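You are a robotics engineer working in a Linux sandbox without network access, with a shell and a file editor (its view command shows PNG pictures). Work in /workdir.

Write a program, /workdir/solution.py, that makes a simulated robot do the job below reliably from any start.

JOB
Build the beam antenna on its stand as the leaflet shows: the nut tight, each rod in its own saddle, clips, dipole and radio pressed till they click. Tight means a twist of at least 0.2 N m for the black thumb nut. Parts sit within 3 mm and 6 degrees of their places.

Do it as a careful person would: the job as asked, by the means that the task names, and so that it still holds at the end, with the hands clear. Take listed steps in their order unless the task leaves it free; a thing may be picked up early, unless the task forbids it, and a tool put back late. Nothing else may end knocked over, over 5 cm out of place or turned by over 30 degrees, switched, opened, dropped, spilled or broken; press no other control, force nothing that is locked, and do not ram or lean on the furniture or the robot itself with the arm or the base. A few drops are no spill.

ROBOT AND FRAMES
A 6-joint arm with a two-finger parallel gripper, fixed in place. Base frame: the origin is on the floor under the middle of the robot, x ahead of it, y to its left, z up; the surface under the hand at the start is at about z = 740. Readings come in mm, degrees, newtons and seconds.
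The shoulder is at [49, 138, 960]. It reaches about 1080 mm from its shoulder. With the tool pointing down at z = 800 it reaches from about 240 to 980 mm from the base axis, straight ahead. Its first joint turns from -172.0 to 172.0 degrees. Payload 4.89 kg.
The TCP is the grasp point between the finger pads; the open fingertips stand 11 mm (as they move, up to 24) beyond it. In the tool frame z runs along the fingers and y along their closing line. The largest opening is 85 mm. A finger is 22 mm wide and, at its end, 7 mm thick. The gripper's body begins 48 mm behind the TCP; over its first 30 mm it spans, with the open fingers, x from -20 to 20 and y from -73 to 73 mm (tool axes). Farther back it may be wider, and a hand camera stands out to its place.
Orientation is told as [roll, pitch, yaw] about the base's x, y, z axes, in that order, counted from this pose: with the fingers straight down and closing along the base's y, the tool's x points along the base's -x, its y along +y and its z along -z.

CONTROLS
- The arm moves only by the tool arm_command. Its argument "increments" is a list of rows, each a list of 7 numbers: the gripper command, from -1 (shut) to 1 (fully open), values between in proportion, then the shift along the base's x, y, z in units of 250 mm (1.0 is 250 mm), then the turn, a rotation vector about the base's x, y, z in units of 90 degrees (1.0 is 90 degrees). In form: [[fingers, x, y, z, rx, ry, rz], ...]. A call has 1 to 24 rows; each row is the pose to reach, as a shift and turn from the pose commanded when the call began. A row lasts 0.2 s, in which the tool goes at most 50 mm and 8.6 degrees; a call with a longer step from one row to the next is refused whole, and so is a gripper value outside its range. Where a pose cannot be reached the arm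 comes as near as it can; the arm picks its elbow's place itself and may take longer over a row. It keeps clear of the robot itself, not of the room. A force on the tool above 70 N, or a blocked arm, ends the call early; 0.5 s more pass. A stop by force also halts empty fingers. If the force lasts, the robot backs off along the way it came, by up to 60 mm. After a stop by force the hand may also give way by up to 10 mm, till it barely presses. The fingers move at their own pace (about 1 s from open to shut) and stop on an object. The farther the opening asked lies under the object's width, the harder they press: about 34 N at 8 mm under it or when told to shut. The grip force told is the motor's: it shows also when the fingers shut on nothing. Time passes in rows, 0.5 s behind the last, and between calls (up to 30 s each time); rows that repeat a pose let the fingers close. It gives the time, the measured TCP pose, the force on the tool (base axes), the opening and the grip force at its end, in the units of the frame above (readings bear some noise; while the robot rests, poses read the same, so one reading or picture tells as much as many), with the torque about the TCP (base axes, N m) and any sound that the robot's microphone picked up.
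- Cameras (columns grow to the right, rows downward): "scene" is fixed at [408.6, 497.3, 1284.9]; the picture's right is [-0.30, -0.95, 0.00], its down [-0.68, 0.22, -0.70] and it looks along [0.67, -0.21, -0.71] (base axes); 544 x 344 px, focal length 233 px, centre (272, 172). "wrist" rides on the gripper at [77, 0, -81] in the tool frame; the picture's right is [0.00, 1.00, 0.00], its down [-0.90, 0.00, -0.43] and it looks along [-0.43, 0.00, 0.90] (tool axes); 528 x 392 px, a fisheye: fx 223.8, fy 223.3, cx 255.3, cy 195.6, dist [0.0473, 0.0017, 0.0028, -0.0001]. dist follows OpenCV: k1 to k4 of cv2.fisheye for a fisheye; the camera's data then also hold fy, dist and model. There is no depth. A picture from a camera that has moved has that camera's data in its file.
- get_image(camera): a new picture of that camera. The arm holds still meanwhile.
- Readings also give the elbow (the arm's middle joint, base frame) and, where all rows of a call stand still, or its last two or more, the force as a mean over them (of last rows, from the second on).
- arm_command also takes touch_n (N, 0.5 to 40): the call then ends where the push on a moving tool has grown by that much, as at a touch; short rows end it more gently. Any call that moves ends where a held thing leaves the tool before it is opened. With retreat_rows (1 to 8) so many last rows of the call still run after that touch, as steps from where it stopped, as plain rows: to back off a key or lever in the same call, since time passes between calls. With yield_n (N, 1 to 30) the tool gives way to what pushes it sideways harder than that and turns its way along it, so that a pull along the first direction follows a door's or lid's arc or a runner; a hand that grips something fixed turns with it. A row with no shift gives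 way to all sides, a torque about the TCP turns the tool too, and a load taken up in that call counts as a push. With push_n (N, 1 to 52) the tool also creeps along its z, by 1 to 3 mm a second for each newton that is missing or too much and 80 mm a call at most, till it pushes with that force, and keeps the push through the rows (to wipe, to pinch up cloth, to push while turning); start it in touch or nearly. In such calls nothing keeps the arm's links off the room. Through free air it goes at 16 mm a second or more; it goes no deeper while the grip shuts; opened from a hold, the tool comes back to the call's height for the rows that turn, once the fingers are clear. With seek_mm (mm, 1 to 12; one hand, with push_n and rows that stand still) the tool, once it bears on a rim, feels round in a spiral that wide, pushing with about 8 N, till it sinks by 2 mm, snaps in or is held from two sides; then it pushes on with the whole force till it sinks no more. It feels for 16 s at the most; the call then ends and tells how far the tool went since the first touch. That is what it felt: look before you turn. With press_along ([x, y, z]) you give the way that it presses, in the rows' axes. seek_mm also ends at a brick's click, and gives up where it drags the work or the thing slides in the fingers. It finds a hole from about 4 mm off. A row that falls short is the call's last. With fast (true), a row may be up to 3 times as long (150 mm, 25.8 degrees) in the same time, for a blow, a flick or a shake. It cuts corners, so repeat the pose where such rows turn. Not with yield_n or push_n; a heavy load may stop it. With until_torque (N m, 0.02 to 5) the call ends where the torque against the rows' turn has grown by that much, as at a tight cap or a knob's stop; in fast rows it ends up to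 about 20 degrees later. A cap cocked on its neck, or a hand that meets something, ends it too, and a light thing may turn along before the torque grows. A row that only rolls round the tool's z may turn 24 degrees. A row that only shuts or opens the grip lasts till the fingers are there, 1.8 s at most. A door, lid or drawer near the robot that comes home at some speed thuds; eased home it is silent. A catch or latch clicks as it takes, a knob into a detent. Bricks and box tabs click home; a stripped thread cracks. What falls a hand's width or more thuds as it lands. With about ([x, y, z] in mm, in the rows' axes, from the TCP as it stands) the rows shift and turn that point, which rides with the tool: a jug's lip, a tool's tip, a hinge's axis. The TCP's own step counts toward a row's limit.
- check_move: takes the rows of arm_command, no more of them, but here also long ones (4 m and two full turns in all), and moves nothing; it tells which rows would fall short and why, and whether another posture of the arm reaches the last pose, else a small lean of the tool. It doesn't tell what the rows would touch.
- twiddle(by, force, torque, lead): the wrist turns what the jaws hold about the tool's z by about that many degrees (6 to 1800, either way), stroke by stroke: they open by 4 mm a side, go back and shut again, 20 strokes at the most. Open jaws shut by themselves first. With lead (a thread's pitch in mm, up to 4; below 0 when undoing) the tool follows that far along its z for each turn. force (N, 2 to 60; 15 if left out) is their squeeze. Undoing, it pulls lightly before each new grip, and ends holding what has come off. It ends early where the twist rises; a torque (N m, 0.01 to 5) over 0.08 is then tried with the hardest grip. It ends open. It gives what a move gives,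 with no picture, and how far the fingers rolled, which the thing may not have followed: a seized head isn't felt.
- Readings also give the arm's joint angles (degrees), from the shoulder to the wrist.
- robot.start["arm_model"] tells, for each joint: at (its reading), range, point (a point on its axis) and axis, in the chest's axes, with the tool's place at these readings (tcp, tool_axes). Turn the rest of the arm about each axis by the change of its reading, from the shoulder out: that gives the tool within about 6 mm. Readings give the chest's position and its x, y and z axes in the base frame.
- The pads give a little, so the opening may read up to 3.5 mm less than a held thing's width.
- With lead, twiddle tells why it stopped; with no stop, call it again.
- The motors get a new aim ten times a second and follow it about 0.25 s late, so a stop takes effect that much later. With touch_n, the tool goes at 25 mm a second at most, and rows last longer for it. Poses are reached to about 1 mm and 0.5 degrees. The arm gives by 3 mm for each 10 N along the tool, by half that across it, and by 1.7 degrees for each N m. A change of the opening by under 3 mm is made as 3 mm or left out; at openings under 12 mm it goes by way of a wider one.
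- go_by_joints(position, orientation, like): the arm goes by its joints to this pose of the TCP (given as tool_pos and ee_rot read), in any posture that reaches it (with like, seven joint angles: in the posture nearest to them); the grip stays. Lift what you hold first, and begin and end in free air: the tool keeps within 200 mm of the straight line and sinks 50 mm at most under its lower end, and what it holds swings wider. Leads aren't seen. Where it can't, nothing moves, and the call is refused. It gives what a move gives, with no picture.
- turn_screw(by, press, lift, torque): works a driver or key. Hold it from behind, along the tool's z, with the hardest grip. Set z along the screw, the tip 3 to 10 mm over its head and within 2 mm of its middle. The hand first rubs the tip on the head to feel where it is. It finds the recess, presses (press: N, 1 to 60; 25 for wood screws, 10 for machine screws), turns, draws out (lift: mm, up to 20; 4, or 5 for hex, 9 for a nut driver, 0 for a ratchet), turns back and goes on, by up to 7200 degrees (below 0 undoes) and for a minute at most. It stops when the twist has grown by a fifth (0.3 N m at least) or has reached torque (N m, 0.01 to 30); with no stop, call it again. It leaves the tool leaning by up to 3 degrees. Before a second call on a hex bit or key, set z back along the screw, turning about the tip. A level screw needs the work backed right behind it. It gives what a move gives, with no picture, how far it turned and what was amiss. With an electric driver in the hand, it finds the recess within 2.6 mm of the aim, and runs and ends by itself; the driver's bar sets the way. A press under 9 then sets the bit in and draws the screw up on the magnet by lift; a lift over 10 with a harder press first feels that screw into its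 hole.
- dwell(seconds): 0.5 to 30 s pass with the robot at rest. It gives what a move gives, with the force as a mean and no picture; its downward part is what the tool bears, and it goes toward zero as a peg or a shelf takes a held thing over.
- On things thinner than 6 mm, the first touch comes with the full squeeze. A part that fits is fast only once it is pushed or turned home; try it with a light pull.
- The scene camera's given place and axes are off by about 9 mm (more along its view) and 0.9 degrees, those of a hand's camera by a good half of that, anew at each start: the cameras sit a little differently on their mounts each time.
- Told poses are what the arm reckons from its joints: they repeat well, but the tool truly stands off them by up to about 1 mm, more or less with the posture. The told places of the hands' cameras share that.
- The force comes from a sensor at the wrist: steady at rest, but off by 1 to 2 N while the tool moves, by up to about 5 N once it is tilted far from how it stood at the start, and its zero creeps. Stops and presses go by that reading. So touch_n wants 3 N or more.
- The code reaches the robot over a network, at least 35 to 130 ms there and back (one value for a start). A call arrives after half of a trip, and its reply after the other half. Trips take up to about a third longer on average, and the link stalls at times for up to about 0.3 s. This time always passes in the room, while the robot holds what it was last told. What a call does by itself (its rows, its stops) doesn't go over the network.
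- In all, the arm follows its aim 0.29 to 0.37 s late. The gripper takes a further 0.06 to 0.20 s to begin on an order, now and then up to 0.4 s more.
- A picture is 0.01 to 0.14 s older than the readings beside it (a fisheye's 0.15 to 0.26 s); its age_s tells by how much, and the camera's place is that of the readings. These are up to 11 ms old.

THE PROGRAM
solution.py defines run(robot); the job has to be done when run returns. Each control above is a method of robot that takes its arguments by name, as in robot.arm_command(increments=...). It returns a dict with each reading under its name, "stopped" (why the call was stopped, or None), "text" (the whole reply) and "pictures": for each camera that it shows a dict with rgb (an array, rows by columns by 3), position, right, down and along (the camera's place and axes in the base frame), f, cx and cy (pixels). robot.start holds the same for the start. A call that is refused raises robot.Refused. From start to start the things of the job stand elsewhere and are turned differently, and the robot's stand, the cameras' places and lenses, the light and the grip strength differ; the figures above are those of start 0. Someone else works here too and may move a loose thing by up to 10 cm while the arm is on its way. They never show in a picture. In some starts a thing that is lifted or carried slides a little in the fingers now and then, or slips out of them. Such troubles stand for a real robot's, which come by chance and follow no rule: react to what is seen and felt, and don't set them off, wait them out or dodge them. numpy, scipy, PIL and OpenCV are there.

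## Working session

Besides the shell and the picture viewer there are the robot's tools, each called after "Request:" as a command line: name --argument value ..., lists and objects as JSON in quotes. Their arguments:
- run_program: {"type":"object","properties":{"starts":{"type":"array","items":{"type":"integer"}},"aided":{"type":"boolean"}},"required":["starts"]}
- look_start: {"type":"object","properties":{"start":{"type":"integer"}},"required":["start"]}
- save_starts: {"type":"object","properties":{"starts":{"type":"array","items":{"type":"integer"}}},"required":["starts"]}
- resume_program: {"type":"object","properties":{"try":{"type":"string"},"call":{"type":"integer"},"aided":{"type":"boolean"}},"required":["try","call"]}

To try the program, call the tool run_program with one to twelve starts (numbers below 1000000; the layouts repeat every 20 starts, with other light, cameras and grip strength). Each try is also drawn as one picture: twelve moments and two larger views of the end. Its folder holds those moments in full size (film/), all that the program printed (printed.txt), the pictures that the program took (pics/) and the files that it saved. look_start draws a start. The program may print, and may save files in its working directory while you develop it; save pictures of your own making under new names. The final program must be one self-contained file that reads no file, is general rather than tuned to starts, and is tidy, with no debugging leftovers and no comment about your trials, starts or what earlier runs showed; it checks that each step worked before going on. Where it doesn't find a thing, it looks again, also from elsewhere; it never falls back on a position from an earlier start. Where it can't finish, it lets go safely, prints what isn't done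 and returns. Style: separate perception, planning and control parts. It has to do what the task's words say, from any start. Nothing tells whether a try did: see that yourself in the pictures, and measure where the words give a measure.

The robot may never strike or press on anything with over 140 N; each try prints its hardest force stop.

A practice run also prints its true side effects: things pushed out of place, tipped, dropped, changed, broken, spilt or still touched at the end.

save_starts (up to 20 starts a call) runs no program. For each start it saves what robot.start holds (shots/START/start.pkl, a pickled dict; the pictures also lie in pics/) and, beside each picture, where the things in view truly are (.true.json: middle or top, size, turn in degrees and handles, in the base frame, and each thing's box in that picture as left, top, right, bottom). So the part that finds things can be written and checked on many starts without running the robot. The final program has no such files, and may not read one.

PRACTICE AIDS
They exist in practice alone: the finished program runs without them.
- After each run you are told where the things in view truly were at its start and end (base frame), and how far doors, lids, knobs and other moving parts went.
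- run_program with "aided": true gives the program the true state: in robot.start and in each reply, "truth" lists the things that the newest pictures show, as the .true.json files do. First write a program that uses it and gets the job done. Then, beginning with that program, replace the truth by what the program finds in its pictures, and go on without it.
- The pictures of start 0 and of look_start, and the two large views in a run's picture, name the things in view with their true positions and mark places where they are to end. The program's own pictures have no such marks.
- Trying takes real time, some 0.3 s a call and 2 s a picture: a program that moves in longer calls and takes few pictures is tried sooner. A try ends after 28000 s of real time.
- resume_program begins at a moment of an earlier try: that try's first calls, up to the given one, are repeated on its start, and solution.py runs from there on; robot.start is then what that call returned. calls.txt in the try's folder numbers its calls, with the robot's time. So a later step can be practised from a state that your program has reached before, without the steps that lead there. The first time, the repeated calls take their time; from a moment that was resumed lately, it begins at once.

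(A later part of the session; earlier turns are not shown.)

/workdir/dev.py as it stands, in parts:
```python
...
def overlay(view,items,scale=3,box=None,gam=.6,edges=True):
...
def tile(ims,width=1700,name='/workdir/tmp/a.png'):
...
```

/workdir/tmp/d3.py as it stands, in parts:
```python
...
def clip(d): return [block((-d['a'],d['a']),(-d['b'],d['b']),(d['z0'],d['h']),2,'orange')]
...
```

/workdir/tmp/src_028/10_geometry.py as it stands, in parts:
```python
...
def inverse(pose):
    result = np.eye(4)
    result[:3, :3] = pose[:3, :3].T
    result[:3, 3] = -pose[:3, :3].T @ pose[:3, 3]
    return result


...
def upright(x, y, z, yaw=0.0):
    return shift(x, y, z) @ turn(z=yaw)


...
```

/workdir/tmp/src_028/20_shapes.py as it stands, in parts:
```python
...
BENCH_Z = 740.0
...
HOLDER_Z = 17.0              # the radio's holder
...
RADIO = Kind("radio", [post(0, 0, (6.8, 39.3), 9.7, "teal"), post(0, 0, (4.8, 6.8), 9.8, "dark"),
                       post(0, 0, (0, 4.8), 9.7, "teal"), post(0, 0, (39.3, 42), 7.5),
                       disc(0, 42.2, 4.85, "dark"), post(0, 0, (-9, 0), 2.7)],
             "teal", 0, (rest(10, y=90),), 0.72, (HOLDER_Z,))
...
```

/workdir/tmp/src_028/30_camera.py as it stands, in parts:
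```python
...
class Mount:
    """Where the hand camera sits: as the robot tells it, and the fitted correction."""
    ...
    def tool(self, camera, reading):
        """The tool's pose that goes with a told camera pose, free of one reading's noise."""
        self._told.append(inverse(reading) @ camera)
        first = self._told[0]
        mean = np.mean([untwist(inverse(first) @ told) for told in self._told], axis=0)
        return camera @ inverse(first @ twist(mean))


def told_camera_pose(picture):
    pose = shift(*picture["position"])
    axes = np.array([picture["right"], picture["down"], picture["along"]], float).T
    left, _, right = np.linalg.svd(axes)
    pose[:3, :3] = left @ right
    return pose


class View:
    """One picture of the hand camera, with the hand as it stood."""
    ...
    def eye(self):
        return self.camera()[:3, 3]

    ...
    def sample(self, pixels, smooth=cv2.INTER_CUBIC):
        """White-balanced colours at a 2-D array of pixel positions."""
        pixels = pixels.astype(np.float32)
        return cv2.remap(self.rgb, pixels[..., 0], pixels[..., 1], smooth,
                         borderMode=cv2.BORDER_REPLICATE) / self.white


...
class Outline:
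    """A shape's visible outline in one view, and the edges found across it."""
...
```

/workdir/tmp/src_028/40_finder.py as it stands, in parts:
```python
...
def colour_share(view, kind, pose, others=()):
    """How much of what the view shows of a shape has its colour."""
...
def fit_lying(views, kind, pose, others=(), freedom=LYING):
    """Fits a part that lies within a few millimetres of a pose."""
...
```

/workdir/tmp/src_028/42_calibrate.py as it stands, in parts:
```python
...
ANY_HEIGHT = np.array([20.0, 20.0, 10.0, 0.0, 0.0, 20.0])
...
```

View /workdir/tmp/v218.png

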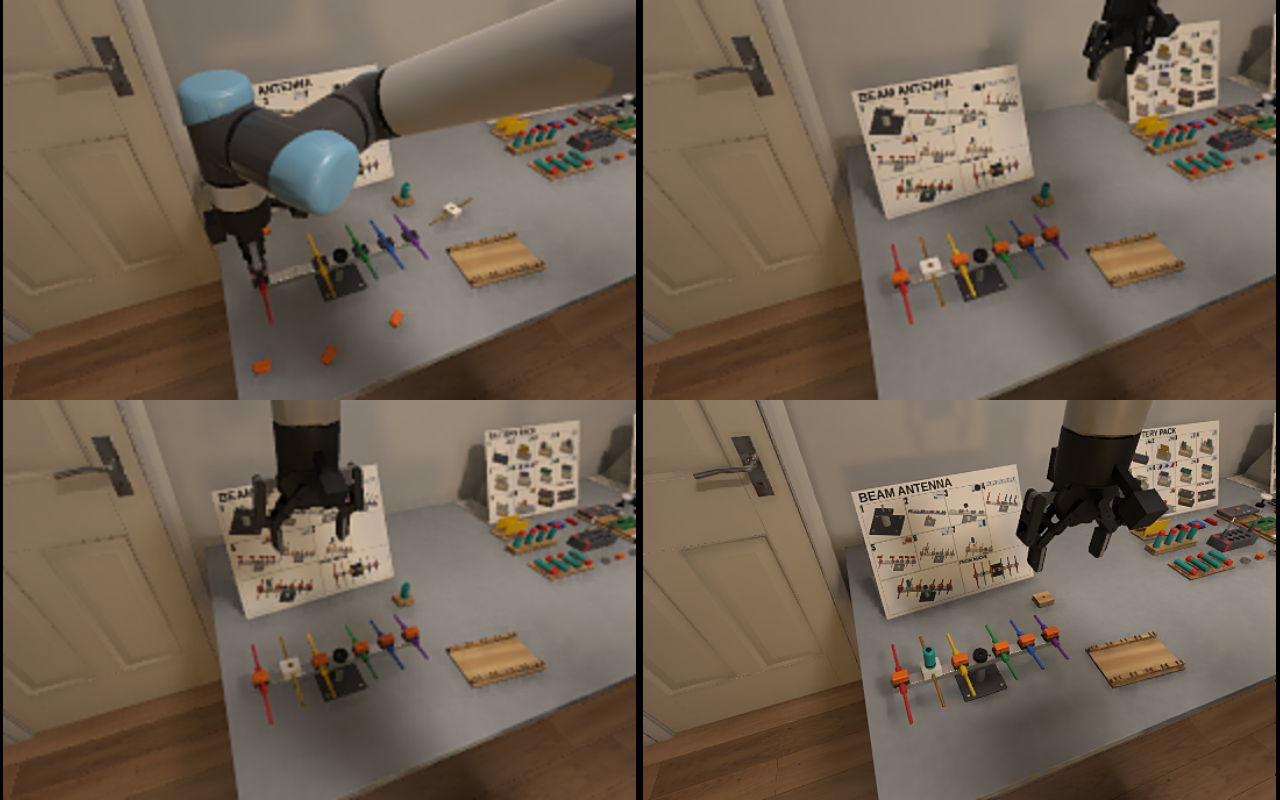

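```bash
cd /workdir && python3 -c "
from PIL import Image
fs=['runs/029_start218/pics/%s_wrist.png'%n for n in ['373','408','412','416','456','460']]
ims=[Image.open(f).convert('RGB') for f in fs]
w,h=ims[0].size
o=Image.new('RGB',(3*w,2*h))
for i,m in enumerate(ims): o.paste(m,((i%3)*w,(i//3)*h))
o.save('tmp/v218.png')
"; cat runs/029_start218/pics/373_wrist.json | head -c 900; echo; grep -n "^def \|^class \|    def " solution.py | sed -n 1,200p | awk -F: '{printf "%s:%s; ", $1, $2}' | sed 's/    def / /g; s/(self[^;]*;/;/g' | head -c 7000; ls; ls tmp/*.py | tr '\n' ' '
```

```text
{"position": [653.4, 8.7, 1132.2], "right": [-0.0021, 1.0, -0.0002], "down": [0.9047, 0.002, 0.4261], "along": [0.4261, 0.0008, -0.9047], "f": 223.8, "cx": 255.3, "cy": 195.6, "fy": 223.3, "dist": [0.0473, 0.0017, 0.0028, -0.0001], "model": "fisheye", "age_s": 0.201}
29:def turn(x=0.0, y=0.0, z=0.0); 36:def shift(x=0.0, y=0.0, z=0.0); 42:def twist(step); 47:def untwist(pose); 51:def inverse(pose); 58:def apply(pose, points); 62:def upright(x, y, z, yaw=0.0); 66:def raised(pose, height); 70:def yaw_of(pose); 74:def wrap(angle, period=360.0); 78:def unit(vectors); 83:def distance(a, b); 87:def angle_between(a, b); 91:def lean_of(pose); 96:class Solid; 103: __init__; 107: moved; 110: gap; 120: blocks; 140: section; 157: skin; 168: contour; 196:def spaced(length, step); 202:def block(x, y, z, radius=0.0, look=None); 208:def post(x, y, z, radius, look=None); 213:def bar(y, z, radius, look=None); 218:def placed(solids, pose); 223:def surface_points(solids); 227:def points_of(things); 232:def lowest(solids, pose); 259:class Kind; 270:def rest(height, x=0.0, y=0.0); 274:def disc(x, z, radius, look); 278:def boom_solids(); 290:def rod_kind(colour); 325:def finger_length(opening); 330:def hand_solids(opening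, with_camera=True); 348:class Mount; 351: __init__; 355: tool; 363:def told_camera_pose(picture); 371:class View; 374: __init__; 385: _white; 394: camera; 398: eye; 401: project; 409: ray; 418: framed; 423: shows; 431: clear; 439: sample; 462:class Outline; 465: __init__; 479: _visible; 501: _scan; 515: support; 521: edges; 532: across; 536: slopes; 540: mount_slopes; 546:class Fit; 551: good; 555:def edge_weights(found, sure, tolerance); 559:def search_pose(views, solids, pose, spans, others=()); 573:def refine_pose(views, solids, pose, freedom, others=(), anchor=None); 614:def colour_score(colours, look); 623:class Plan; 626: __init__; 631: layer; 639: score; 651: bare; 660:def footprint(solids, look, cell); 674:def spot(plan, kind, height, count); 693:def freedom_of(kind, freedom); 698:def colour_share(view, kind, pose, others=()); 709:def seen_share(view, kind, pose, others=()); 714:def fit_level(views, solids, pose, spans, freedom, others, pivot); 724:def either_way(kind, pose); 729:def fit_lying(views, kind, pose, others=(), freedom=LYING); 739:def find(view, kind, middle, radius, others=(), count=4, freedom=LYING); 760:def find_stand(view, middle, radius); 766:def fit_mount(views, poses); 787:def pin_glint(views, stand); 798:def toward_pin(views, stand); 812:def confusable(look, other); 818:class Stain; 821: __init__; 838: _pixels; 842: _depths; 849: _covered; 854: misses; 860:def stained(stains, places); 869:def clusters(points, reach); 882:def core_of(kind); 889:def middle_of(kind, pose); 893:def size_of(kind); 898:def turnings(kind); 908:def stain_cost(stains, points, rotations, places); 915:def fill_stains(stains, kind, seeds, level); 934:def squared(kind, pose); 942:def fit_tumbled(views, kind, point, things, screens); 973:class Part; 982: sit; 986: lose; 991:def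 lookalikes(kind, pose); 997:class Bench; 1003: __init__; 1008: add; 1019: _cells; 1023: room; 1027: spots; 1031: area; 1035: under; 1039: open_at; 1046:class Scene; 1049: __init__; 1057: goal; 1062: things; 1068: screens; 1073: missing; 1076: _vacant; 1083: mislaid; 1087: unclipped; 1093: suspects; 1098: landed; 1108: identify; 1113: search; 1123: _sightings; 1138: _note_fixtures; 1149: refit; 1162: seated; 1169: refit_boom; 1176: sighted_goal; 1193:def fit_held(view, kind, held, others); 1213:def hand_at(x, y, z, yaw=0.0); 1217:def near(a, b, length, angle); 1222:class Reach; 1225: __init__; 1237: wrist; 1248: wrist_solids; 1251: posture; 1259: allows; 1263: within; 1269: line; 1286:def heading(tool); 1291:def slant(tool); 1301:class Pinch; 1310: tool; 1340:def boxed(columns, low, high); 1346:class Clutter; 1349: __init__; 1353: room; 1370:def grips_of(kind, swing, makeshift=False); 1386:class Transfer; 1398:class Drag; 1406:def backed(tool, length); 1410:class Planner; 1417: __init__; 1421: _arm_fits; 1432: hand_room; 1441: awkwardness; 1445: _way_out; 1456: picks; 1471: _transfer; 1484: mounting; 1492: can_let_go; 1497: nut_grip; 1501: pushing; 1510: shut_in; 1521: _free_places; 1538: parking; 1551: _hand_fits; 1555: _snatches; 1572: dragging; 1578:     openness(step); 1601: route; 1612:def next_grips(kind, pose); 1622:class Setback(Exception); 1626:def tool_pose(reply); 1632:class Arm; 1638: __init__; 1646: _note; 1653: _call; 1662: _row; 1667: follow; 1679: _legs; 1685: travel; 1694: feel; 1698: set_opening; 1701: open_wide; 1705: press; 1710: rolling; 1715: twiddle; 1719: look; 1733:class Surveyor; 1736: __init__; 1740: look_from; 1749: _viewpoints; 1757: survey; NOTES.md
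build.sh
dev.py
ev.sh
hooks.py
lg.sh
lib0.py
mont.py
pics
res.sh
runs
shots
show.sh
solution.py
src
start0
tmp
tmp/_state.py tmp/bare.py tmp/d1.py tmp/d2.py tmp/d3.py tmp/d4.py tmp/d5.py tmp/d6.py tmp/drop.py tmp/e1.py tmp/e2.py tmp/e3.py tmp/ed.py tmp/final_028.py tmp/hand_rake.py tmp/lay.py tmp/leaf.py tmp/mont.py tmp/none.py tmp/nutcheck.py tmp/p1.py tmp/p10.py tmp/p11.py tmp/p12.py tmp/p13.py tmp/p2.py tmp/p3.py tmp/p4.py tmp/p5.py tmp/p6.py tmp/p7.py tmp/p8.py tmp/p9.py tmp/plan_test.py tmp/planner_rake.py tmp/plot.py tmp/prof.py tmp/r1.py tmp/s.py tmp/st.py tmp/t1.py tmp/t10.py tmp/t2.py tmp/t3.py tmp/t4.py tmp/t5.py tmp/t6.py tmp/t7.py tmp/t8.py tmp/t9.py tmp/t_d.py tmp/t_e.py tmp/t_h2.py tmp/t_h3.py tmp/t_h4.py tmp/t_h5.py tmp/t_h6.py tmp/t_held.py tmp/t_s.py tmp/tilt.py tmp/x1.py tmp/x2.py tmp/x3.py tmp/x4.py tmp/x5.py 
```

View /workdir/tmp/v218.png

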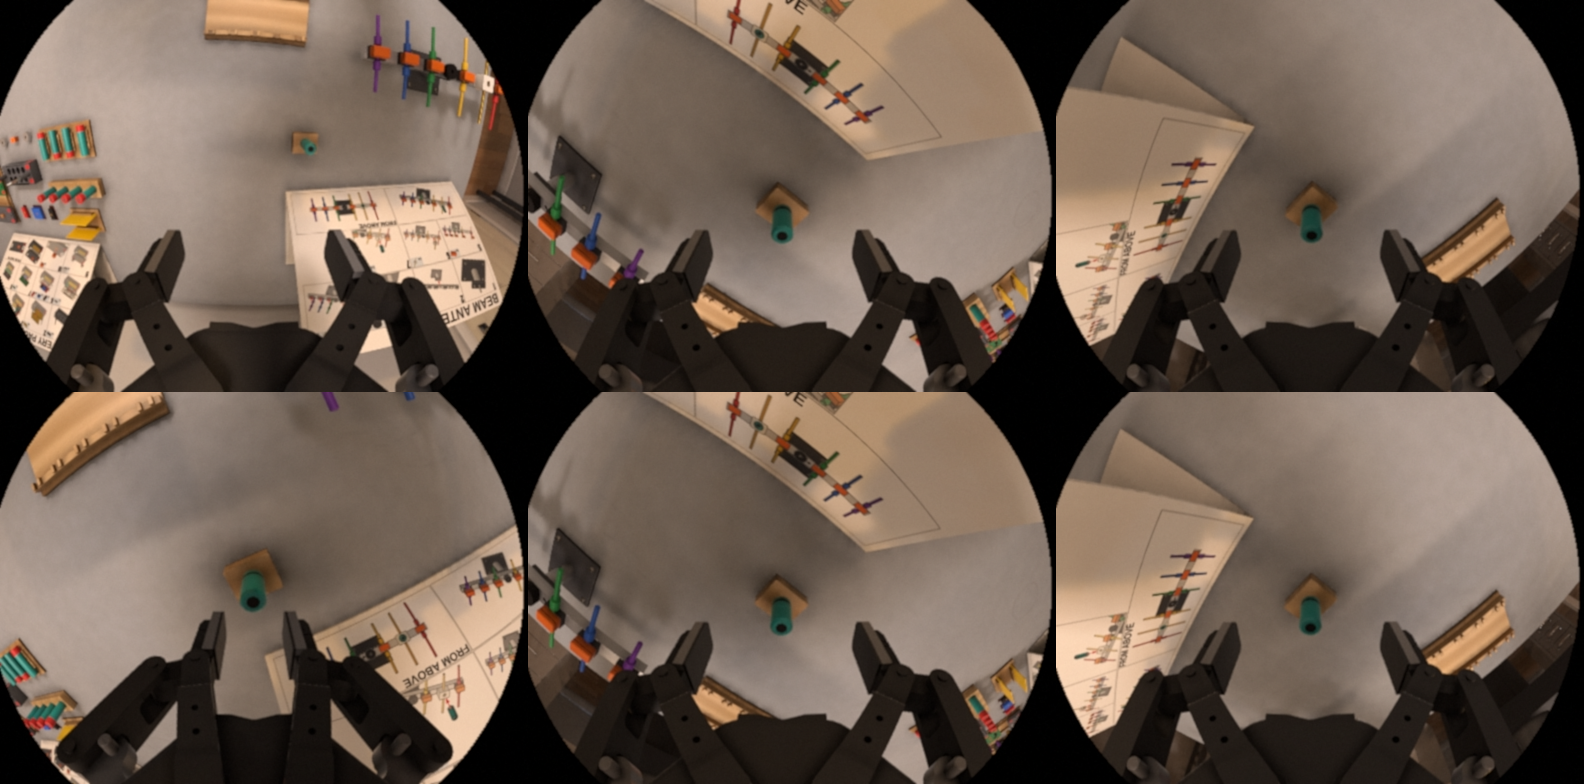

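```bash
cd /workdir && sed -n '371,460p;610,622p;690,760p;1108,1192p' solution.py; cat lib0.py | head -60
```

```text
class View:
    """One picture of the hand camera, with the hand as it stood."""

    def __init__(self, picture, mount, tool, opening):
        self.rgb = np.asarray(picture["rgb"], np.float32)
        self.mount, self.opening = mount, opening
        self.told = told_camera_pose(picture)
        self.tool = mount.tool(self.told, tool)
        self.focal = np.array([picture["f"], picture.get("fy", picture["f"])], float)
        self.centre = np.array([picture["cx"], picture["cy"]], float)
        self.lens = np.r_[1.0, picture["dist"]][::-1]
        self.covers = placed(hand_solids(opening, with_camera=False), tool)
        self.white = self._white()

    def _white(self):
        """The colour of the grey bench, scaled to a mean of one."""
        rows, columns = self.rgb.shape[:2]
        pixels = self.rgb[rows // 6:rows // 2 + 30:3, columns // 5:-columns // 5:3].reshape(-1, 3)
        level = pixels.mean(1)
        tint = pixels / np.maximum(level, 1.0)[:, None]
        grey = (level > 45) & (level < 235) & (tint[:, 0] - tint[:, 2] < 0.22) & (np.ptp(tint, axis=1) < 0.4)
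        return np.median(tint[grey], axis=0) if grey.sum() > 200 else np.ones(3, np.float32)

    def camera(self, error=None):
        return self.told @ twist(self.mount.error if error is None else error)

    @property
    def eye(self):
        return self.camera()[:3, 3]

    def project(self, points, error=None):
        camera = self.camera(error)
        local = (points - camera[:3, 3]) @ camera[:3, :3]
        off = np.maximum(np.hypot(local[..., 0], local[..., 1]), 1e-9)
        angle = np.arctan2(off, local[..., 2])
        scale = angle * np.polyval(self.lens, angle ** 2) / off
        return self.centre + self.focal * local[..., :2] * scale[..., None]

    def ray(self, pixels):
        flat = (np.asarray(pixels, float) - self.centre) / self.focal
        bent = np.maximum(np.linalg.norm(flat, axis=-1, keepdims=True), 1e-9)
        angle = bent
        for _ in range(8):
            angle = bent / np.polyval(self.lens, angle ** 2)
        local = np.concatenate([flat * np.sin(angle) / bent, np.cos(angle)], axis=-1)
        return local @ self.camera()[:3, :3].T

    def framed(self, pixels, margin=6):
        rows, columns = self.rgb.shape[:2]
        inside = (pixels > margin).all(-1) & (pixels < np.array([columns, rows]) - margin).all(-1)
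        return inside & (np.linalg.norm(pixels - self.centre, axis=-1) < 1.08 * self.focal[0])

    def shows(self, points, others=(), margin=1.5):
        """Which points lie in the picture with neither the hand nor other solids before them."""
        seen = self.framed(self.project(points))
        for solid in [*self.covers, *others]:
            seen &= ~solid.blocks(self.eye, points, margin)
        return seen

    @cached_property
    def clear(self):
        """1 at the pixels in which the hand hides nothing."""
        rows, columns = self.rgb.shape[:2]
        pixels = np.stack(np.meshgrid(np.arange(1.5, columns, 4), np.arange(1.5, rows, 4)), -1)
        clear = self.shows(self.eye + 400 * self.ray(pixels.reshape(-1, 2)))
        return cv2.resize(clear.reshape(pixels.shape[:2]).astype(np.uint8), (columns, rows),
                          interpolation=cv2.INTER_NEAREST)

    def sample(self, pixels, smooth=cv2.INTER_CUBIC):
        """White-balanced colours at a 2-D array of pixel positions."""
        pixels = pixels.astype(np.float32)
        return cv2.remap(self.rgb, pixels[..., 0], pixels[..., 1], smooth,
                         borderMode=cv2.BORDER_REPLICATE) / self.white


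# Across the outline of a thing, this mix of red, green and blue falls outwards.
EDGE_MIX = {
    "dark": (-0.3, -0.5, -0.2),
    "orange": (1.0, -0.5, -0.5),
    "red": (1.0, -0.8, -0.2),
    "yellow": (0.4, 0.6, -1.0),
    "green": (-0.8, 1.0, -0.2),
    "blue": (-0.7, -0.3, 1.0),
    "purple": (0.3, -1.0, 0.7),
    "teal": (-1.0, 0.5, 0.5),
    "brass": (0.6, 0.4, -1.0),
    "plain": (0.3, 0.5, 0.2),
}
EDGE_STEP = 0.5

}
LYING = np.array([20.0, 20.0, 0.3, 0.0, 0.0, 20.0])


def colour_score(colours, look):
    """From 0 to 1: how well white-balanced colours (rows, columns, 3) match a look."""
    hue, saturation, value = cv2.split(cv2.cvtColor(np.clip(colours, 0, None).astype(np.float32),
                                                    cv2.COLOR_RGB2HSV))
    middle, tolerance, low = COLOURS[look]
    return (np.clip(2.0 - 1.5 * np.abs(wrap(hue - middle)) / tolerance, 0, 1)
            * np.clip((saturation - low) / 0.12 + 0.5, 0, 1) * (value > 22))


    return [upright(*plan.xy[peak], BENCH_Z + height, best_yaw[peak]) for peak in peaks]


def freedom_of(kind, freedom):
    """Takes the meaningless turn away from a round part's freedoms."""
    return np.asarray(freedom, float) * [1, 1, 1, 1, 1, kind.period > 0]


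def colour_share(view, kind, pose, others=()):
    """How much of what the view shows of a shape has its colour."""
    if kind.look not in COLOURS:
        return 1.0
    outline = Outline(view, kind.solids, pose, 1, others)
    if not outline.count or not (outline.looks == kind.look).any():
        return 0.0
    inner = (outline.pixels - 1.5 * outline.normals)[outline.looks == kind.look]
    return float(np.mean(colour_score(view.sample(inner[None]), kind.look) > 0.3))


def seen_share(view, kind, pose, others=()):
    points = np.vstack([solid.skin(6) for solid in kind.solids if solid.look])
    return float(np.mean(view.shows(apply(pose, points), others, 0.0)))


def fit_level(views, solids, pose, spans, freedom, others, pivot):
    """Searches and refines a pose with its spans and freedom told along the base's axes, about a pivot."""
    level = shift(*pivot)
    tumble = inverse(level) @ pose
    solids = placed(solids, tumble)
    start = search_pose(views, solids, level, spans, others) if np.any(spans) else level
    fit = refine_pose(views, solids, start, freedom, others)
    return replace(fit, pose=fit.pose @ tumble)


def either_way(kind, pose):
    """A pose and, as the boom's two halves look much alike, for the boom also the other way round."""
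    return [pose, pose @ turn(z=180)] if kind is BOOM else [pose]


def fit_lying(views, kind, pose, others=(), freedom=LYING):
    """Fits a part that lies within a few millimetres of a pose."""
    size = np.linalg.norm(surface_points(tuple(kind.solids)), axis=1).max()
    mask = freedom_of(kind, np.ones(6)) if lean_of(pose) < 10 else 1.0
    spans = np.array([5, 5, 0, 0, 0, math.degrees(3.5 / size)])
    fits = [fit_level(views, kind.solids, start, mask * spans, mask * freedom, others, pose[:3, 3])
            for start in either_way(kind, pose)]
    return max(fits, key=lambda fit: fit.share)


def find(view, kind, middle, radius, others=(), count=4, freedom=LYING):
    """All things of a kind that the view shows round a point, the surest first."""
    cell = max(1.0, (view.eye[2] - BENCH_Z) / 200) * (2 if kind in (BOOM, STAND) else 1)
    plan = Plan(view, middle, radius, cell)
    fits = []
    for height in kind.heights:
        for rough in spot(plan, kind, height, count):
            fit = fit_lying([view], kind, rough, others, freedom)
            if (fit.good(0.55) and seen_share(view, kind, fit.pose, others) > 0.45
                    and colour_share(view, kind, fit.pose, others) > 0.5):
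                fits.append(fit)
    return sorted(fits, key=lambda fit: -fit.share)


# ----------------------------------------------------------------------------
# Perception: the stand, which also serves to find how the camera is mounted.
# ----------------------------------------------------------------------------

ANY_HEIGHT = np.array([20.0, 20.0, 10.0, 0.0, 0.0, 20.0])


def find_stand(view, middle, radius):
    def identify(self, views, kind, point):
        """The pose in which close views show a lost part near a point; else None."""
        fit = fit_tumbled(views, kind, point, self.things(), self.screens((), point, 300))
        return fit.pose if fit.good(kind.proof - 0.1, 40) else None

    def search(self, views, overviews):
        """Looks in these views for the mislaid parts."""
        kinds = dict.fromkeys(part.kind for part in self.mislaid())
        for kind in sorted(kinds, key=lambda kind: kind in (NUT, DIPOLE)):
            for view in views:
                wanted = [part for part in self.mislaid() if part.kind is kind]
                for part, pose in zip(wanted, self._sightings(view, kind, overviews) if wanted else ()):
                    part.pose = pose
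        self._note_fixtures()

    def _sightings(self, view, kind, overviews):
        """Poses at which a view shows a thing of this kind, and the other overviews agree."""
        fits = []
        for fit in find(view, kind, view.tool[:2, 3], 360, count=10 if kind in (CLIP, NUT) else 3):
            if fit.good(kind.proof - 0.15) and self._vacant(kind, fit.pose):
                screens = self.screens((), fit.pose[:3, 3])
                witnesses = [other for other in overviews if other is view or (
                    unit(other.eye - fit.pose[:3, 3])[2] > 0.65 and seen_share(other, kind, fit.pose, screens) > 0.7)]
                if len(witnesses) > 1:
                    fits += [refine_pose(witnesses, kind.solids, pose, freedom_of(kind, LYING), screens)
                             for pose in either_way(kind, fit.pose)]
        for fit in sorted(fits, key=lambda fit: -fit.share):
            if fit.good(kind.proof - 0.1) and self._vacant(kind, fit.pose):
                yield fit.pose

    def _note_fixtures(self):
        """The rod rest and the radio's holder are known by the parts that lie on them."""
        rods = [part.pose for part in self.parts if part.kind in RODS.values() and part.pose is not None
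                and not part.mounted and part.pose[2, 3] > BENCH_Z + ROD_REST_Z - 4]
        if len(rods) == len(RODS):
            middle = np.mean([pose[:2, 3] for pose in rods], axis=0)
            self.fixtures["rest"] = ROD_REST, upright(*middle, BENCH_Z, yaw_of(rods[0]))
        radio = self.parts[-1]
        if radio.pose is not None and not radio.mounted and radio.pose[2, 3] > BENCH_Z + HOLDER_Z - 3:
            self.fixtures["holder"] = HOLDER, upright(*radio.pose[:2, 3], BENCH_Z)

    def refit(self, views, part):
        """Makes sure that a loose part lies about where it was, unless it is hidden; notes its exact place."""
        screens = self.screens([part], part.pose[:3, 3])
        views = [view for view in views if seen_share(view, part.kind, part.pose, screens) > 0.35]
        if not views:
            return True
        fit = fit_lying(views, part.kind, part.pose, screens)
        there = (fit.good(0.6) and near(fit.pose, part.pose, 15.0, 45.0)
                 and max(colour_share(view, part.kind, fit.pose, screens) for view in views) >= 0.5)
        if there:
            part.pose = fit.pose
        return there

    def seated(self, views, part):
        """Whether the views show a part on its seat."""
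        goal = self.goal(part)
        fit = refine_pose(views, part.kind.solids, part.pose, freedom_of(part.kind, SEATED),
                          self.screens([part], goal[:3, 3], 250))
        return fit.good() and np.linalg.norm((fit.pose - goal)[:2, 3]) < 2.5

    def refit_boom(self, views):
        """The boom has some play on the stand: notes how it is turned."""
        screens = self.screens([self.boom], self.boom.pose[:3, 3], 250)
        fit = refine_pose(views, BOOM.solids, self.boom.pose, (0.5, 0.5, 0.1, 0, 0, 2), screens)
        if fit.good():
            self.boom.pose = fit.pose

    def sighted_goal(self, view, part, goal, held):
        """A goal as a view from right above it shows it, which takes out the arm's own errors."""
        screens = placed(part.kind.solids, view.tool @ held)
        if part is self.boom:
            solids, base = STAND.solids, self.stand
        else:
            solids, base = BOOM.solids, self.boom.pose
            screens += self.screens([part, self.boom], goal[:3, 3], 250)
        fit = refine_pose([view], solids, base, (1, 1, 0.3, 0, 0, 0.3), screens)
        return fit.pose @ inverse(base) @ goal if fit.good() else goal


SEATED = np.array([1.5, 1.5, 0.5, 0.0, 0.0, 2.0])
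SNUG = np.array([0.8, 0.3, 0.8, 0.2, 0.3, 0.5])
SLID = np.array([6.0, 0.4, 4.0, 0.3, 12.0, 0.5])


import numpy as np, cv2, pickle, math
from scipy.spatial.transform import Rotation as Rot
R0=np.diag([-1.,1,-1])
def rpy(r,p,y): return Rot.from_euler('xyz',[r,p,y],degrees=True).as_matrix()@R0
class Arm:
    def __init__(s,robot):
        s.r=robot; s.last=robot.start; s.p=np.array(robot.start['tool_pos'],float); s.R=rpy(*robot.start['ee_rot']); s.g=1.0; s.n=0
    def move(s,p=None,R=None,g=None,step=40,astep=8,hold=0,**kw):
        p=s.p if p is None else np.array(p,float); R=s.R if R is None else R
        if g is not None: s.g=g
        rv=Rot.from_matrix(R@s.R.T).as_rotvec(degrees=True); d=p-s.p
        n=max(1,int(math.ceil(max(np.linalg.norm(d)/step,np.linalg.norm(rv)/astep))))
        while n>0:
            k=min(n,24-hold)
            rv=Rot.from_matrix(R@s.R.T).as_rotvec(degrees=True); d=p-s.p
            rows=[[s.g,*(d*(i+1)/n/250),*(rv*(i+1)/n/90)] for i in range(k)]
            if k==n: rows+=[rows[-1]]*hold
            s.last=s.r.arm_command(increments=[[float(x) for x in r] for r in rows],**kw)
            if s.last['stopped']:
                s.p=np.array(s.last['tool_pos']); s.R=rpy(*s.last['ee_rot']); break
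            s.p=s.p+d*k/n; s.R=Rot.from_rotvec(rv*k/n,degrees=True).as_matrix()@s.R
            n-=k
        return s.last
    def snap(s,name,cam='wrist'):
        r=s.r.get_image(camera=cam)
        pickle.dump(r,open(f'{name}.pkl','wb'))
        cv2.imwrite(f'{name}.png',r['pictures'][cam]['rgb'][:,:,::-1])
        return r
    def cam_at(s,c,R):
        return np.array(c,float)-R@np.array([77,0,-81.])
def rays(cam,uv):
    uv=np.asarray(uv,float).reshape(-1,2)
    x=(uv[:,0]-cam['cx'])/cam['f']; y=(uv[:,1]-cam['cy'])/cam.get('fy',cam['f'])
    if cam.get('model')=='fisheye':
        rd=np.hypot(x,y); k=cam['dist']; t=rd.copy()
        for _ in range(10):
            t2=t*t; t=rd/(1+t2*(k[0]+t2*(k[1]+t2*(k[2]+t2*k[3]))))
        sc=np.sin(t)/np.maximum(rd,1e-9); v=np.c_[x*sc,y*sc,np.cos(t)]
    else: v=np.c_[x,y,np.ones_like(x)]
    v=v@np.array([cam['right'],cam['down'],cam['along']])
    return v/np.linalg.norm(v,axis=1)[:,None]
def project(cam,P):
    P=np.asarray(P,float); v=(P-cam['position'])@np.array([cam['right'],cam['down'],cam['along']]).T
    if cam.get('model')=='fisheye':
        r=np.hypot(v[...,0],v[...,1]); t=np.arctan2(r,v[...,2]); k=cam['dist']; t2=t*t
        s=t*(1+t2*(k[0]+t2*(k[1]+t2*(k[2]+t2*k[3]))))/np.maximum(r,1e-9)
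    else: s=1/v[...,2]
    return np.stack([cam['cx']+cam['f']*v[...,0]*s,cam['cy']+cam.get('fy',cam['f'])*v[...,1]*s],-1)
def onplane(cam,uv,z):
    v=rays(cam,uv); return cam['position']+v*((z-cam['position'][2])/v[:,2])[:,None]
def tri(obs):
    A=np.zeros((3,3));b=np.zeros(3)
    for cam,uv in obs:
        v=rays(cam,uv)[0]; M=np.eye(3)-np.outer(v,v); A+=M; b+=M@cam['position']
    return np.linalg.solve(A,b)
def ortho(cam,c,ex,ey,w,h,res):
    u=(np.arange(int(w/res))+.5)*res-w/2; v=(np.arange(int(h/res))+.5)*res-h/2
    P=np.array(c,float)+u[None,:,None]*np.array(ex,float)+v[:,None,None]*np.array(ey,float)
    m=project(cam,P).astype(np.float32)
    return cv2.remap(cam['rgb'],m[...,0],m[...,1],cv2.INTER_CUBIC)
```

```bash
cd /workdir && sed -n '345,370p;460,612p' solution.py; cat dev.py | head -50; cat hooks.py | head -60
```

```text
# Perception: the hand camera and the fitting of shapes to its pictures.
# ----------------------------------------------------------------------------

class Mount:
    """Where the hand camera sits: as the robot tells it, and the fitted correction."""

    def __init__(self):
        self.error = np.zeros(6)
        self._told = []

    def tool(self, camera, reading):
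        """The tool's pose that goes with a told camera pose, free of one reading's noise."""
        self._told.append(inverse(reading) @ camera)
        first = self._told[0]
        mean = np.mean([untwist(inverse(first) @ told) for told in self._told], axis=0)
        return camera @ inverse(first @ twist(mean))


def told_camera_pose(picture):
    pose = shift(*picture["position"])
    axes = np.array([picture["right"], picture["down"], picture["along"]], float).T
    left, _, right = np.linalg.svd(axes)
    pose[:3, :3] = left @ right
    return pose




class Outline:
    """A shape's visible outline in one view, and the edges found across it."""

    def __init__(self, view, solids, pose, reach, others=()):
        self.view = view
        self.points, tangents, outs, self.looks = self._visible(solids, pose, others)
        self.count = len(self.points)
        if not self.count:
            return
        world = apply(pose, self.points)
        self.pixels = view.project(world)
        along = unit(view.project(world + 0.2 * tangents @ pose[:3, :3].T) - self.pixels)
        normals = np.c_[-along[:, 1], along[:, 0]]
        outward = view.project(world + 0.2 * outs @ pose[:3, :3].T) - self.pixels
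        self.normals = normals * np.where((normals * outward).sum(1) < 0, -1, 1)[:, None]
        self._scan(along, reach)

    def _visible(self, solids, pose, others):
        eye = apply(inverse(pose), self.view.eye)
        step = max(1.2, np.linalg.norm(eye) / 110)
        pieces = [(solid.look, *solid.contour(eye, step)) for solid in solids if solid.look]
        looks = np.concatenate([[piece[0]] * len(piece[1]) for piece in pieces])
        points, tangents, outs = (np.vstack([piece[k] for piece in pieces]) for k in (1, 2, 3))
        sight = unit(points - eye)
        aside = unit(np.cross(sight, tangents))
        aside *= np.sign((aside * outs).sum(1))[:, None]
        behind = points + 0.6 * step * aside + 150 * sight
        seen = self.view.shows(apply(pose, points), others)
        seen &= np.linalg.norm(np.cross(sight, tangents), axis=1) > 0.3
        for solid in solids:
            seen &= ~solid.blocks(eye, points - 0.8 * sight, -0.2)
            alike = looks == solid.look
            seen[alike] &= ~solid.blocks(eye, behind[alike])
        for solid in others:
            if solid.look != "dark" and solid.look in looks:
                alike = looks == solid.look
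                seen[alike] &= ~solid.blocks(self.view.eye, apply(pose, behind[alike]), 1.0)
        return points[seen], tangents[seen], outs[seen], looks[seen]

    def _scan(self, along, reach):
        """Measures how steeply each point's colour falls along its normal."""
        self.offsets = np.arange(-reach - 3, reach + 3 + EDGE_STEP / 2, EDGE_STEP)
        line = self.pixels[:, None] + self.offsets[None, :, None] * self.normals[:, None]
        colours = sum(self.view.sample(line + side * along[:, None]) for side in (-0.8, 0, 0.8)) / 3
        signal = np.einsum("nkc,nc->nk", colours, np.array([EDGE_MIX[look] for look in self.looks]))
        fall = -ndimage.gaussian_filter1d(signal, 0.7 / EDGE_STEP, axis=1, order=1, mode="nearest")
        plain = self.looks == "plain"
        fall[plain] = np.abs(fall[plain])
        level = ndimage.uniform_filter1d(colours.mean(2), 7, axis=1, mode="nearest")
        self.fall = fall / EDGE_STEP
        contrast = np.clip(np.minimum(level, 310 - level), 0, None)      # highlights come out flat
        self.strength = np.clip(self.fall / (0.09 * contrast + 3.0), 0, None)

    def support(self, moves):
        """How well edges bear out the outline when its points move so far along their normals."""
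        index = np.rint((moves - self.offsets[0]) / EDGE_STEP).astype(int)
        found = np.tanh(self.strength)[np.arange(self.count), np.clip(index, 0, len(self.offsets) - 1)]
        return (found * (index >= 0) * (index < len(self.offsets))).sum(-1)

    def edges(self, reach):
        """For each point, the offset of the best edge within reach and how sure it is."""
        left, middle, right = self.fall[:, :-2], self.fall[:, 1:-1], self.fall[:, 2:]
        offsets, strength = self.offsets[1:-1], self.strength[:, 1:-1]
        peak = (middle >= left) & (middle > right) & (np.abs(offsets) <= reach)
        best = np.argmax(peak * strength * np.exp(-(offsets / reach) ** 2), axis=1)
        pick = np.arange(self.count), best
        bend = np.minimum(left[pick] - 2 * middle[pick] + right[pick], -1e-6)
        found = offsets[best] + EDGE_STEP * np.clip(0.5 * (left[pick] - right[pick]) / bend, -1, 1)
        return found, peak[pick] * np.clip((strength[pick] - 0.3) / 0.7, 0, 1)

    def across(self, pose, error=None):
        """How far another pose or mount error moves the points along their normals."""
        return ((self.view.project(apply(pose, self.points), error) - self.pixels) * self.normals).sum(1)

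    def slopes(self, pose):
        moves = [self.across(pose @ twist(0.05 * axis)) for axis in np.eye(6)]
        return (moves - self.across(pose)).T / 0.05

    def mount_slopes(self, pose):
        moves = [self.across(pose, self.view.mount.error + 0.05 * axis) for axis in np.eye(6)]
        return (moves - self.across(pose)).T / 0.05


@dataclass
class Fit:
    pose: np.ndarray
    share: float
    count: int

    def good(self, share=0.5, count=15):
        return self.share >= share and self.count >= count


def edge_weights(found, sure, tolerance):
    return sure / (1 + (found / tolerance) ** 2) ** 2


def search_pose(views, solids, pose, spans, others=()):
    """Tries a grid of poses; spans gives the half range of each of the six freedoms."""
    outlines = [o for o in (Outline(view, solids, pose, 14, others) for view in views) if o.count]
    if not outlines:
        return pose
    slopes = [outline.slopes(pose) for outline in outlines]
    pixels_per_unit = np.maximum(np.percentile(np.abs(np.vstack(slopes)), 90, axis=0), 1e-3)
    axes = [np.linspace(-span, span, 1 + 2 * min(math.ceil(span * rate), 8))
            for span, rate in zip(spans, pixels_per_unit)]
    steps = np.stack(np.meshgrid(*axes, indexing="ij"), -1).reshape(-1, 6)
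    scores = sum(outline.support(steps @ slope.T) for outline, slope in zip(outlines, slopes))
    return pose @ twist(steps[np.argmax(scores)])


def refine_pose(views, solids, pose, freedom, others=(), anchor=None):
    """Fits a shape to the edges; freedom is the spread allowed about the anchor's six axes."""
    anchor = pose if anchor is None else anchor
    stiffness = 1 / np.maximum(freedom, 1e-3) ** 2
    share, count = 0.0, 0
    for reach in (3.0, 2.5, 2.0, 1.5, 1.5):
        outlines = [o for o in (Outline(view, solids, pose, reach, others) for view in views) if o.count]
        if not outlines:
            return Fit(pose, 0.0, 0)
        found, sure = np.hstack([outline.edges(reach) for outline in outlines])
        slopes = np.vstack([outline.slopes(pose) for outline in outlines])
        slopes = np.c_[slopes, np.ones(len(slopes))]
        prior, off = np.r_[stiffness, 1 / 0.3 ** 2], np.r_[untwist(inverse(anchor) @ pose), 0.0]
        step = np.zeros(7)
        for _ in range(4):
            weights = edge_weights(found - slopes @ step, sure, reach / 2) / 0.7 ** 2
            step = np.linalg.solve((slopes.T * weights) @ slopes + np.diag(prior),
                                   (slopes.T * weights) @ found - prior * off)
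        pose = pose @ twist(step[:6])
        share, count = float(np.mean(sure * (np.abs(found - slopes @ step) < 0.9))), len(found)
    return Fit(pose, share, count)


# ----------------------------------------------------------------------------
# Perception: finding parts on the bench and in the hand.
# ----------------------------------------------------------------------------

# Hue (degrees), its tolerance, and the least saturation.
COLOURS = {
    "red": (0, 11, 0.35),
    "orange": (20, 9, 0.52),
    "yellow": (44, 8, 0.45),
    "brass": (44, 10, 0.22),
    "green": (130, 24, 0.16),
    "teal": (176, 16, 0.30),
    "blue": (223, 18, 0.28),
    "purple": (277, 24, 0.20),
}
LYING = np.array([20.0, 20.0, 0.3, 0.0, 0.0, 20.0])

import pickle,sys,glob,os
for f in sorted(glob.glob('/workdir/src/[0-9]*.py')): exec(compile(open(f).read(),f,'exec'))
R0=np.diag([-1.,1,-1])
def tp(r):
    T=shift(*r['tool_pos']); T[:3,:3]=Rotation.from_euler('xyz',r['ee_rot'],degrees=True).as_matrix()@R0; return T
def overlay(view,items,scale=3,box=None,gam=.6,edges=True):
    im=(255*np.clip(view.rgb/255,0,1)**gam).astype(np.uint8)[:,:,::-1]
    outs=[Outline(view,s,p,2) for s,p in items]; outs=[o for o in outs if o.count]
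    if box is None:
        px=np.vstack([o.pixels for o in outs]) if outs else np.array([[100,100],[400,300]]); lo=np.maximum(px.min(0)-10,0).astype(int); hi=(px.max(0)+10).astype(int); box=(*lo,*hi)
    im=cv2.resize(im[box[1]:box[3],box[0]:box[2]],None,fx=scale,fy=scale,interpolation=cv2.INTER_CUBIC)
    for o in outs:
        f,s=o.edges(1.5)
        for p,ff,ss in zip(o.pixels,f,s):
            q=((p-box[:2]+.5)*scale-.5)
            cv2.circle(im,(int(round(q[0])),int(round(q[1]))),1,(0,255,0) if ss>.5 and abs(ff)<.9 else (0,0,255),-1)
    return im
def tile(ims,width=1700,name='/workdir/tmp/a.png'):
    rows=[];row=[];w=0
    for im in ims:
        if row and w+im.shape[1]>width: rows.append(row);row=[];w=0
        row.append(im);w+=im.shape[1]+3
    rows.append(row); out=np.zeros((sum(max(i.shape[0] for i in r)+3 for r in rows),max(sum(i.shape[1]+3 for i in r) for r in rows),3),np.uint8); y=0
    for r in rows:
        x=0
        for im in r: out[y:y+im.shape[0],x:x+im.shape[1]]=im; x+=im.shape[1]+3
        y+=max(i.shape[0] for i in r)+3
    cv2.imwrite(name,out)
def fitdims(views,build,dims,free,pose,freedom,mount=False,iters=8):
    dims=dict(dims)
    for it in range(iters):
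        reach=3 if it<3 else 1.5
        A=[];F=[];S=[]
        sol=build(dims)
        for v in views:
            o=Outline(v,sol,pose,reach)
            if not o.count: continue
            f,s=o.edges(reach)
            own=np.argmin([np.abs(x.gap(o.points))+(0 if x.look else 9)+(o.looks!=x.look)*5 for x in sol],0)
            cols=[];base=o.points.copy()
            for k in free:
                d2=dict(dims);d2[k]+=.05;s2=build(d2);P=base.copy()
                for i,(a,b) in enumerate(zip(sol,s2)):
                    m=own==i
                    if m.any(): P[m]=apply(b.pose,apply(inverse(a.pose),base[m])*(b.half+1e-9)/(a.half+1e-9))
                o.points=P; cols.append(o.across(pose)/.05); o.points=base
            A.append(np.c_[o.slopes(pose),o.mount_slopes(pose),np.ones(o.count),np.array(cols).T.reshape(o.count,-1)]);F.append(f);S.append(s)
        A=np.vstack(A);F=np.hstack(F);S=np.hstack(S)
        pr=1/np.r_[np.maximum(freedom,1e-3),[10 if mount else 1e-3]*6,.3,[2]*len(free)]**2; st=np.zeros(A.shape[1])
        for _ in range(5):

# ---- dev hooks ----
import pickle as _pk, time as _tm, sys as _sys, base64 as _b64, zlib as _zl, traceback as _tb
np.set_printoptions(suppress=True,linewidth=200,precision=2)
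_LOG=open('log.txt','w')
_N=[0,0]; _T0=_tm.process_time()
def log(*a): print(f'[{_N[0]} v{_N[1]} {_tm.process_time()-_T0:.0f}s]',*a,file=_LOG,flush=True)
def P(pose): return None if pose is None else np.r_[pose[:3,3],yaw_of(pose),angle_between(pose[:3,2],UP)].round(2)
def H(pose): return np.r_[pose[:3,3],heading(pose),angle_between(pose[:3,2],-UP)].round(2)
class _Spy:
    def __init__(s,r): s.r=r; s.start=r.start; s.Refused=r.Refused
    def __getattr__(s,n):
        def f(**k):
            r=getattr(s.r,n)(**k); _N[0]+=1
            if n=='get_image': s.img=r; return r
            k2={a:b for a,b in k.items() if a not in('increments','press_along')}
            extra=[l for l in r['text'].split('\n') if not l.startswith(('time','tool_pos','ee_rot','contact_f','torque','width','gripper_f','joint','elbow','chest','mean force'))]
            if 'tool_pos' in r: log('   ',n[:7],len(k.get('increments',[])),k2 or '',H(tool_pose(r)),'F',np.array(r['contact_force']),'T',np.array(r['torque']),'w',r['width'],'t',r['time'],*extra)
            else: log(n,r['text'])
            return r
        return f
def _wrap(cls,name,before=None,after=None):
    old=getattr(cls,name) if cls else globals()[name]
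    def f(*a,**k):
        x=before(*a,**k) if before else None
        r=old(*a,**k)
        if after: after(r,x,*a,**k)
        return r
    setattr(cls,name,f) if cls else globals().__setitem__(name,f)
_ai=Arm.__init__
Arm.__init__=lambda s,robot,mount: _ai(s,_Spy(robot),mount)
def _looked(v,x,s):
    _N[1]+=1; v.n=_N[1]
    _pk.dump(dict(pic=s.robot.img['pictures']['wrist'],tool=v.tool,opening=s.opening,error=s.mount.error.copy(),truth=s.robot.img.get('truth')),open(f'v{_N[1]:03d}.pkl','wb'))
_wrap(Arm,'look',after=_looked)
_LAST=[None]
_wrap(None,'refine_pose',after=lambda r,*a,**k:_LAST.__setitem__(0,r))
def _sh(): return '%.2f/%d'%(_LAST[0].share,_LAST[0].count)
_wrap(None,'fit_held',after=lambda r,x,v,kind,held,o:log('held',untwist(inverse(held)@r.pose),'%.2f/%d'%(r.share,r.count)))
_wrap(Scene,'refit',lambda s,v,p:p.pose,lambda r,x,s,v,p:log('refit',r,P(p.pose),'was',P(x),_sh()))
_wrap(Scene,'seated',after=lambda r,x,s,v,p:log('seated',p.kind.name,r,untwist(inverse(p.pose)@_LAST[0].pose),_sh()))
_wrap(Scene,'refit_boom',after=lambda r,x,s,v:log('boom now',P(s.boom.pose),_sh()))
_wrap(Scene,'sighted_goal',after=lambda r,x,s,v,p,g,h:log('sighted',(r-g)[:3,3],round(wrap(yaw_of(r)-yaw_of(g)),2),_sh()))
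_wrap(Hand,'gap',after=lambda r,x,s,g:log('gap %.2f'%r))
_wrap(Surveyor,'survey',lambda s:(log('SURVEY'),s.scene.missing())[1],lambda r,x,s:[log('found',p.kind.name,P(p.pose)) for p in x])
_wrap(Surveyor,'_calibrate',after=lambda r,x,s,o:log('calib',s.arm.mount.error,P(s.scene.stand)))
_si=Setback.__init__
def _sinit(s,m): _si(s,m); log('SETBACK',m)
Setback.__init__=_sinit
def save_state(b):
    sc=b.scene
    d=dict(error=b.arm.mount.error,told=b.arm.mount._told[:12],stand=sc.stand,parts=[(p.pose,p.mounted,p.fast) for p in sc.parts],fix={k:v[1] for k,v in sc.fixtures.items() if isinstance(k,str)},extra=[(next(i for i,(kk,_) in enumerate(SEATS) if kk.solids is v[0]),v[1]) for k,v in sc.fixtures.items() if not isinstance(k,str)],seats=[next(i for i,(_,st) in enumerate(SEATS) if st is p.seat) for p in sc.parts],
           fingers=b.arm.asked_opening,lost=[p.lost_at for p in sc.parts],aim=b.arm.aim,bench=None if sc.bench is None else (sc.bench.corner,sc.bench.bare.astype(np.uint8)+2*sc.bench.used.astype(np.uint8)))
    open(f'state_{_N[0]}.txt','w').write(_b64.b64encode(_zl.compress(_pk.dumps(d))).decode())
def load_state(b,txt,n=0):
    d=_pk.loads(_zl.decompress(_b64.b64decode(txt))); sc=b.scene; _N[0]=n
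    b.arm.mount.error=d['error']; b.arm.mount._told=d['told']; sc.stand=d['stand']
    if 'seats' in d: sc.parts=[sc.parts[i] for i in d['seats']]
    for p,(q,m,*f) in zip(sc.parts,d['parts']): p.pose,p.mounted,p.fast=q,m,(f or [m])[0]; p.tumbled=q is None
    for p,l in zip(sc.parts,d['lost'] if len(d['lost'])>1 else d['lost']*20): p.lost_at=l
```

```bash
cd /workdir && ls runs/029_start218/pics | grep png | awk 'NR>=70 && NR<=84' | tr '\n' ' '; cat > tmp/q1.py <<'E'
exec(open('/workdir/dev.py').read())
import json
from PIL import Image
np.set_printoptions(suppress=True,precision=2,linewidth=160)
def load(run,n,opening=85):
    pic=json.load(open(f'/workdir/runs/{run}/pics/{n}_wrist.json')); pic['rgb']=np.array(Image.open(f'/workdir/runs/{run}/pics/{n}_wrist.png').convert('RGB'))
    told=told_camera_pose(pic)
    M=np.eye(4); M[:3,:3]=np.array([[0,1,0],[-.9047,0,-.4261],[-.4261,0,.9047]]).T; M[:3,3]=77,0,-81
    return View(pic,Mount(),told@inverse(M),opening)
ims=[]
for n,op in (('368',30),('408',85),('412',85),('416',30),('456',85),('460',85),('463',30)):
    v=load('029_start218',n,op)
    pose=upright(730,98,BENCH_Z+HOLDER_Z)
    fit=fit_lying([v],RADIO,pose,(),ANY_HEIGHT)
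    o=Outline(v,RADIO.solids,fit.pose,1)
    inner=(o.pixels-1.5*o.normals)[o.looks=='teal']; c=v.sample(inner[None])
    hsv=cv2.cvtColor(np.clip(c,0,None).astype(np.float32),cv2.COLOR_RGB2HSV)[0]
    print(n,v.tool[:3,3],'fit',fit.pose[:3,3],round(fit.share,2),fit.count,'colour',round(colour_share(v,RADIO,fit.pose),2),'white',v.white,'hue',np.percentile(hsv[:,0],[10,50,90]),'sat',np.percentile(hsv[:,1],[10,50,90]),'val',np.percentile(hsv[:,2],[10,50,90]))
    ims.append(overlay(v,[(RADIO.solids,fit.pose)],5))
tile(ims)
E
python3 tmp/q1.py
```

```text
390_wrist.png 393_wrist.png 395_wrist.png 397_wrist.png 399_wrist.png 401_wrist.png 403_wrist.png 405_wrist.png 408_wrist.png 412_wrist.png 416_wrist.png 421_wrist.png 423_wrist.png 425_wrist.png 427_wrist.png 368 [730.69  98.97 849.38] fit [731.23  97.36 749.64] 0.87 122 colour 0.31 white [1.1  0.99 0.91] hue [106.54 151.05 168.21] sat [0.26 0.33 0.45] val [60.27 71.9  84.42]
408 [756.19 121.2  867.  ] fit [727.56  98.07 747.47] 0.93 102 colour 0.21 white [1. 1. 1.] hue [ 67.05 121.86 159.46] sat [0.23 0.31 0.43] val [44.68 69.03 86.95]
412 [753.84  73.32 867.77] fit [730.   100.39 748.66] 0.89 102 colour 0.57 white [1.1  0.99 0.92] hue [101.34 159.53 168.57] sat [0.24 0.36 0.46] val [43.21 62.23 70.49]
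416 [731.37  98.52 850.72] fit [730.57  96.94 749.9 ] 0.84 116 colour 0.25 white [1.1  0.99 0.92] hue [104.35 143.47 165.68] sat [0.26 0.3  0.39] val [54.76 70.39 83.55]
456 [756.23 120.9  867.41] fit [727.12  97.37 746.77] 0.92 100 colour 0.24 white [1. 1. 1.] hue [ 70.9  120.76 159.28] sat [0.22 0.33 0.44] val [37.44 67.27 77.76]
460 [753.12  72.75 867.29] fit [729.97 100.31 748.8 ] 0.86 103 colour 0.58 white [1.1  0.99 0.92] hue [113.92 160.47 168.8 ] sat [0.23 0.36 0.43] val [47.16 67.49 76.08]
463 [730.33  98.77 850.51] fit [731.5   98.26 749.69] 0.9 117 colour 0.35 white [1.11 0.99 0.91] hue [ 97.79 148.76 171.85] sat [0.25 0.31 0.53] val [63.96 80.93 88.01]
```

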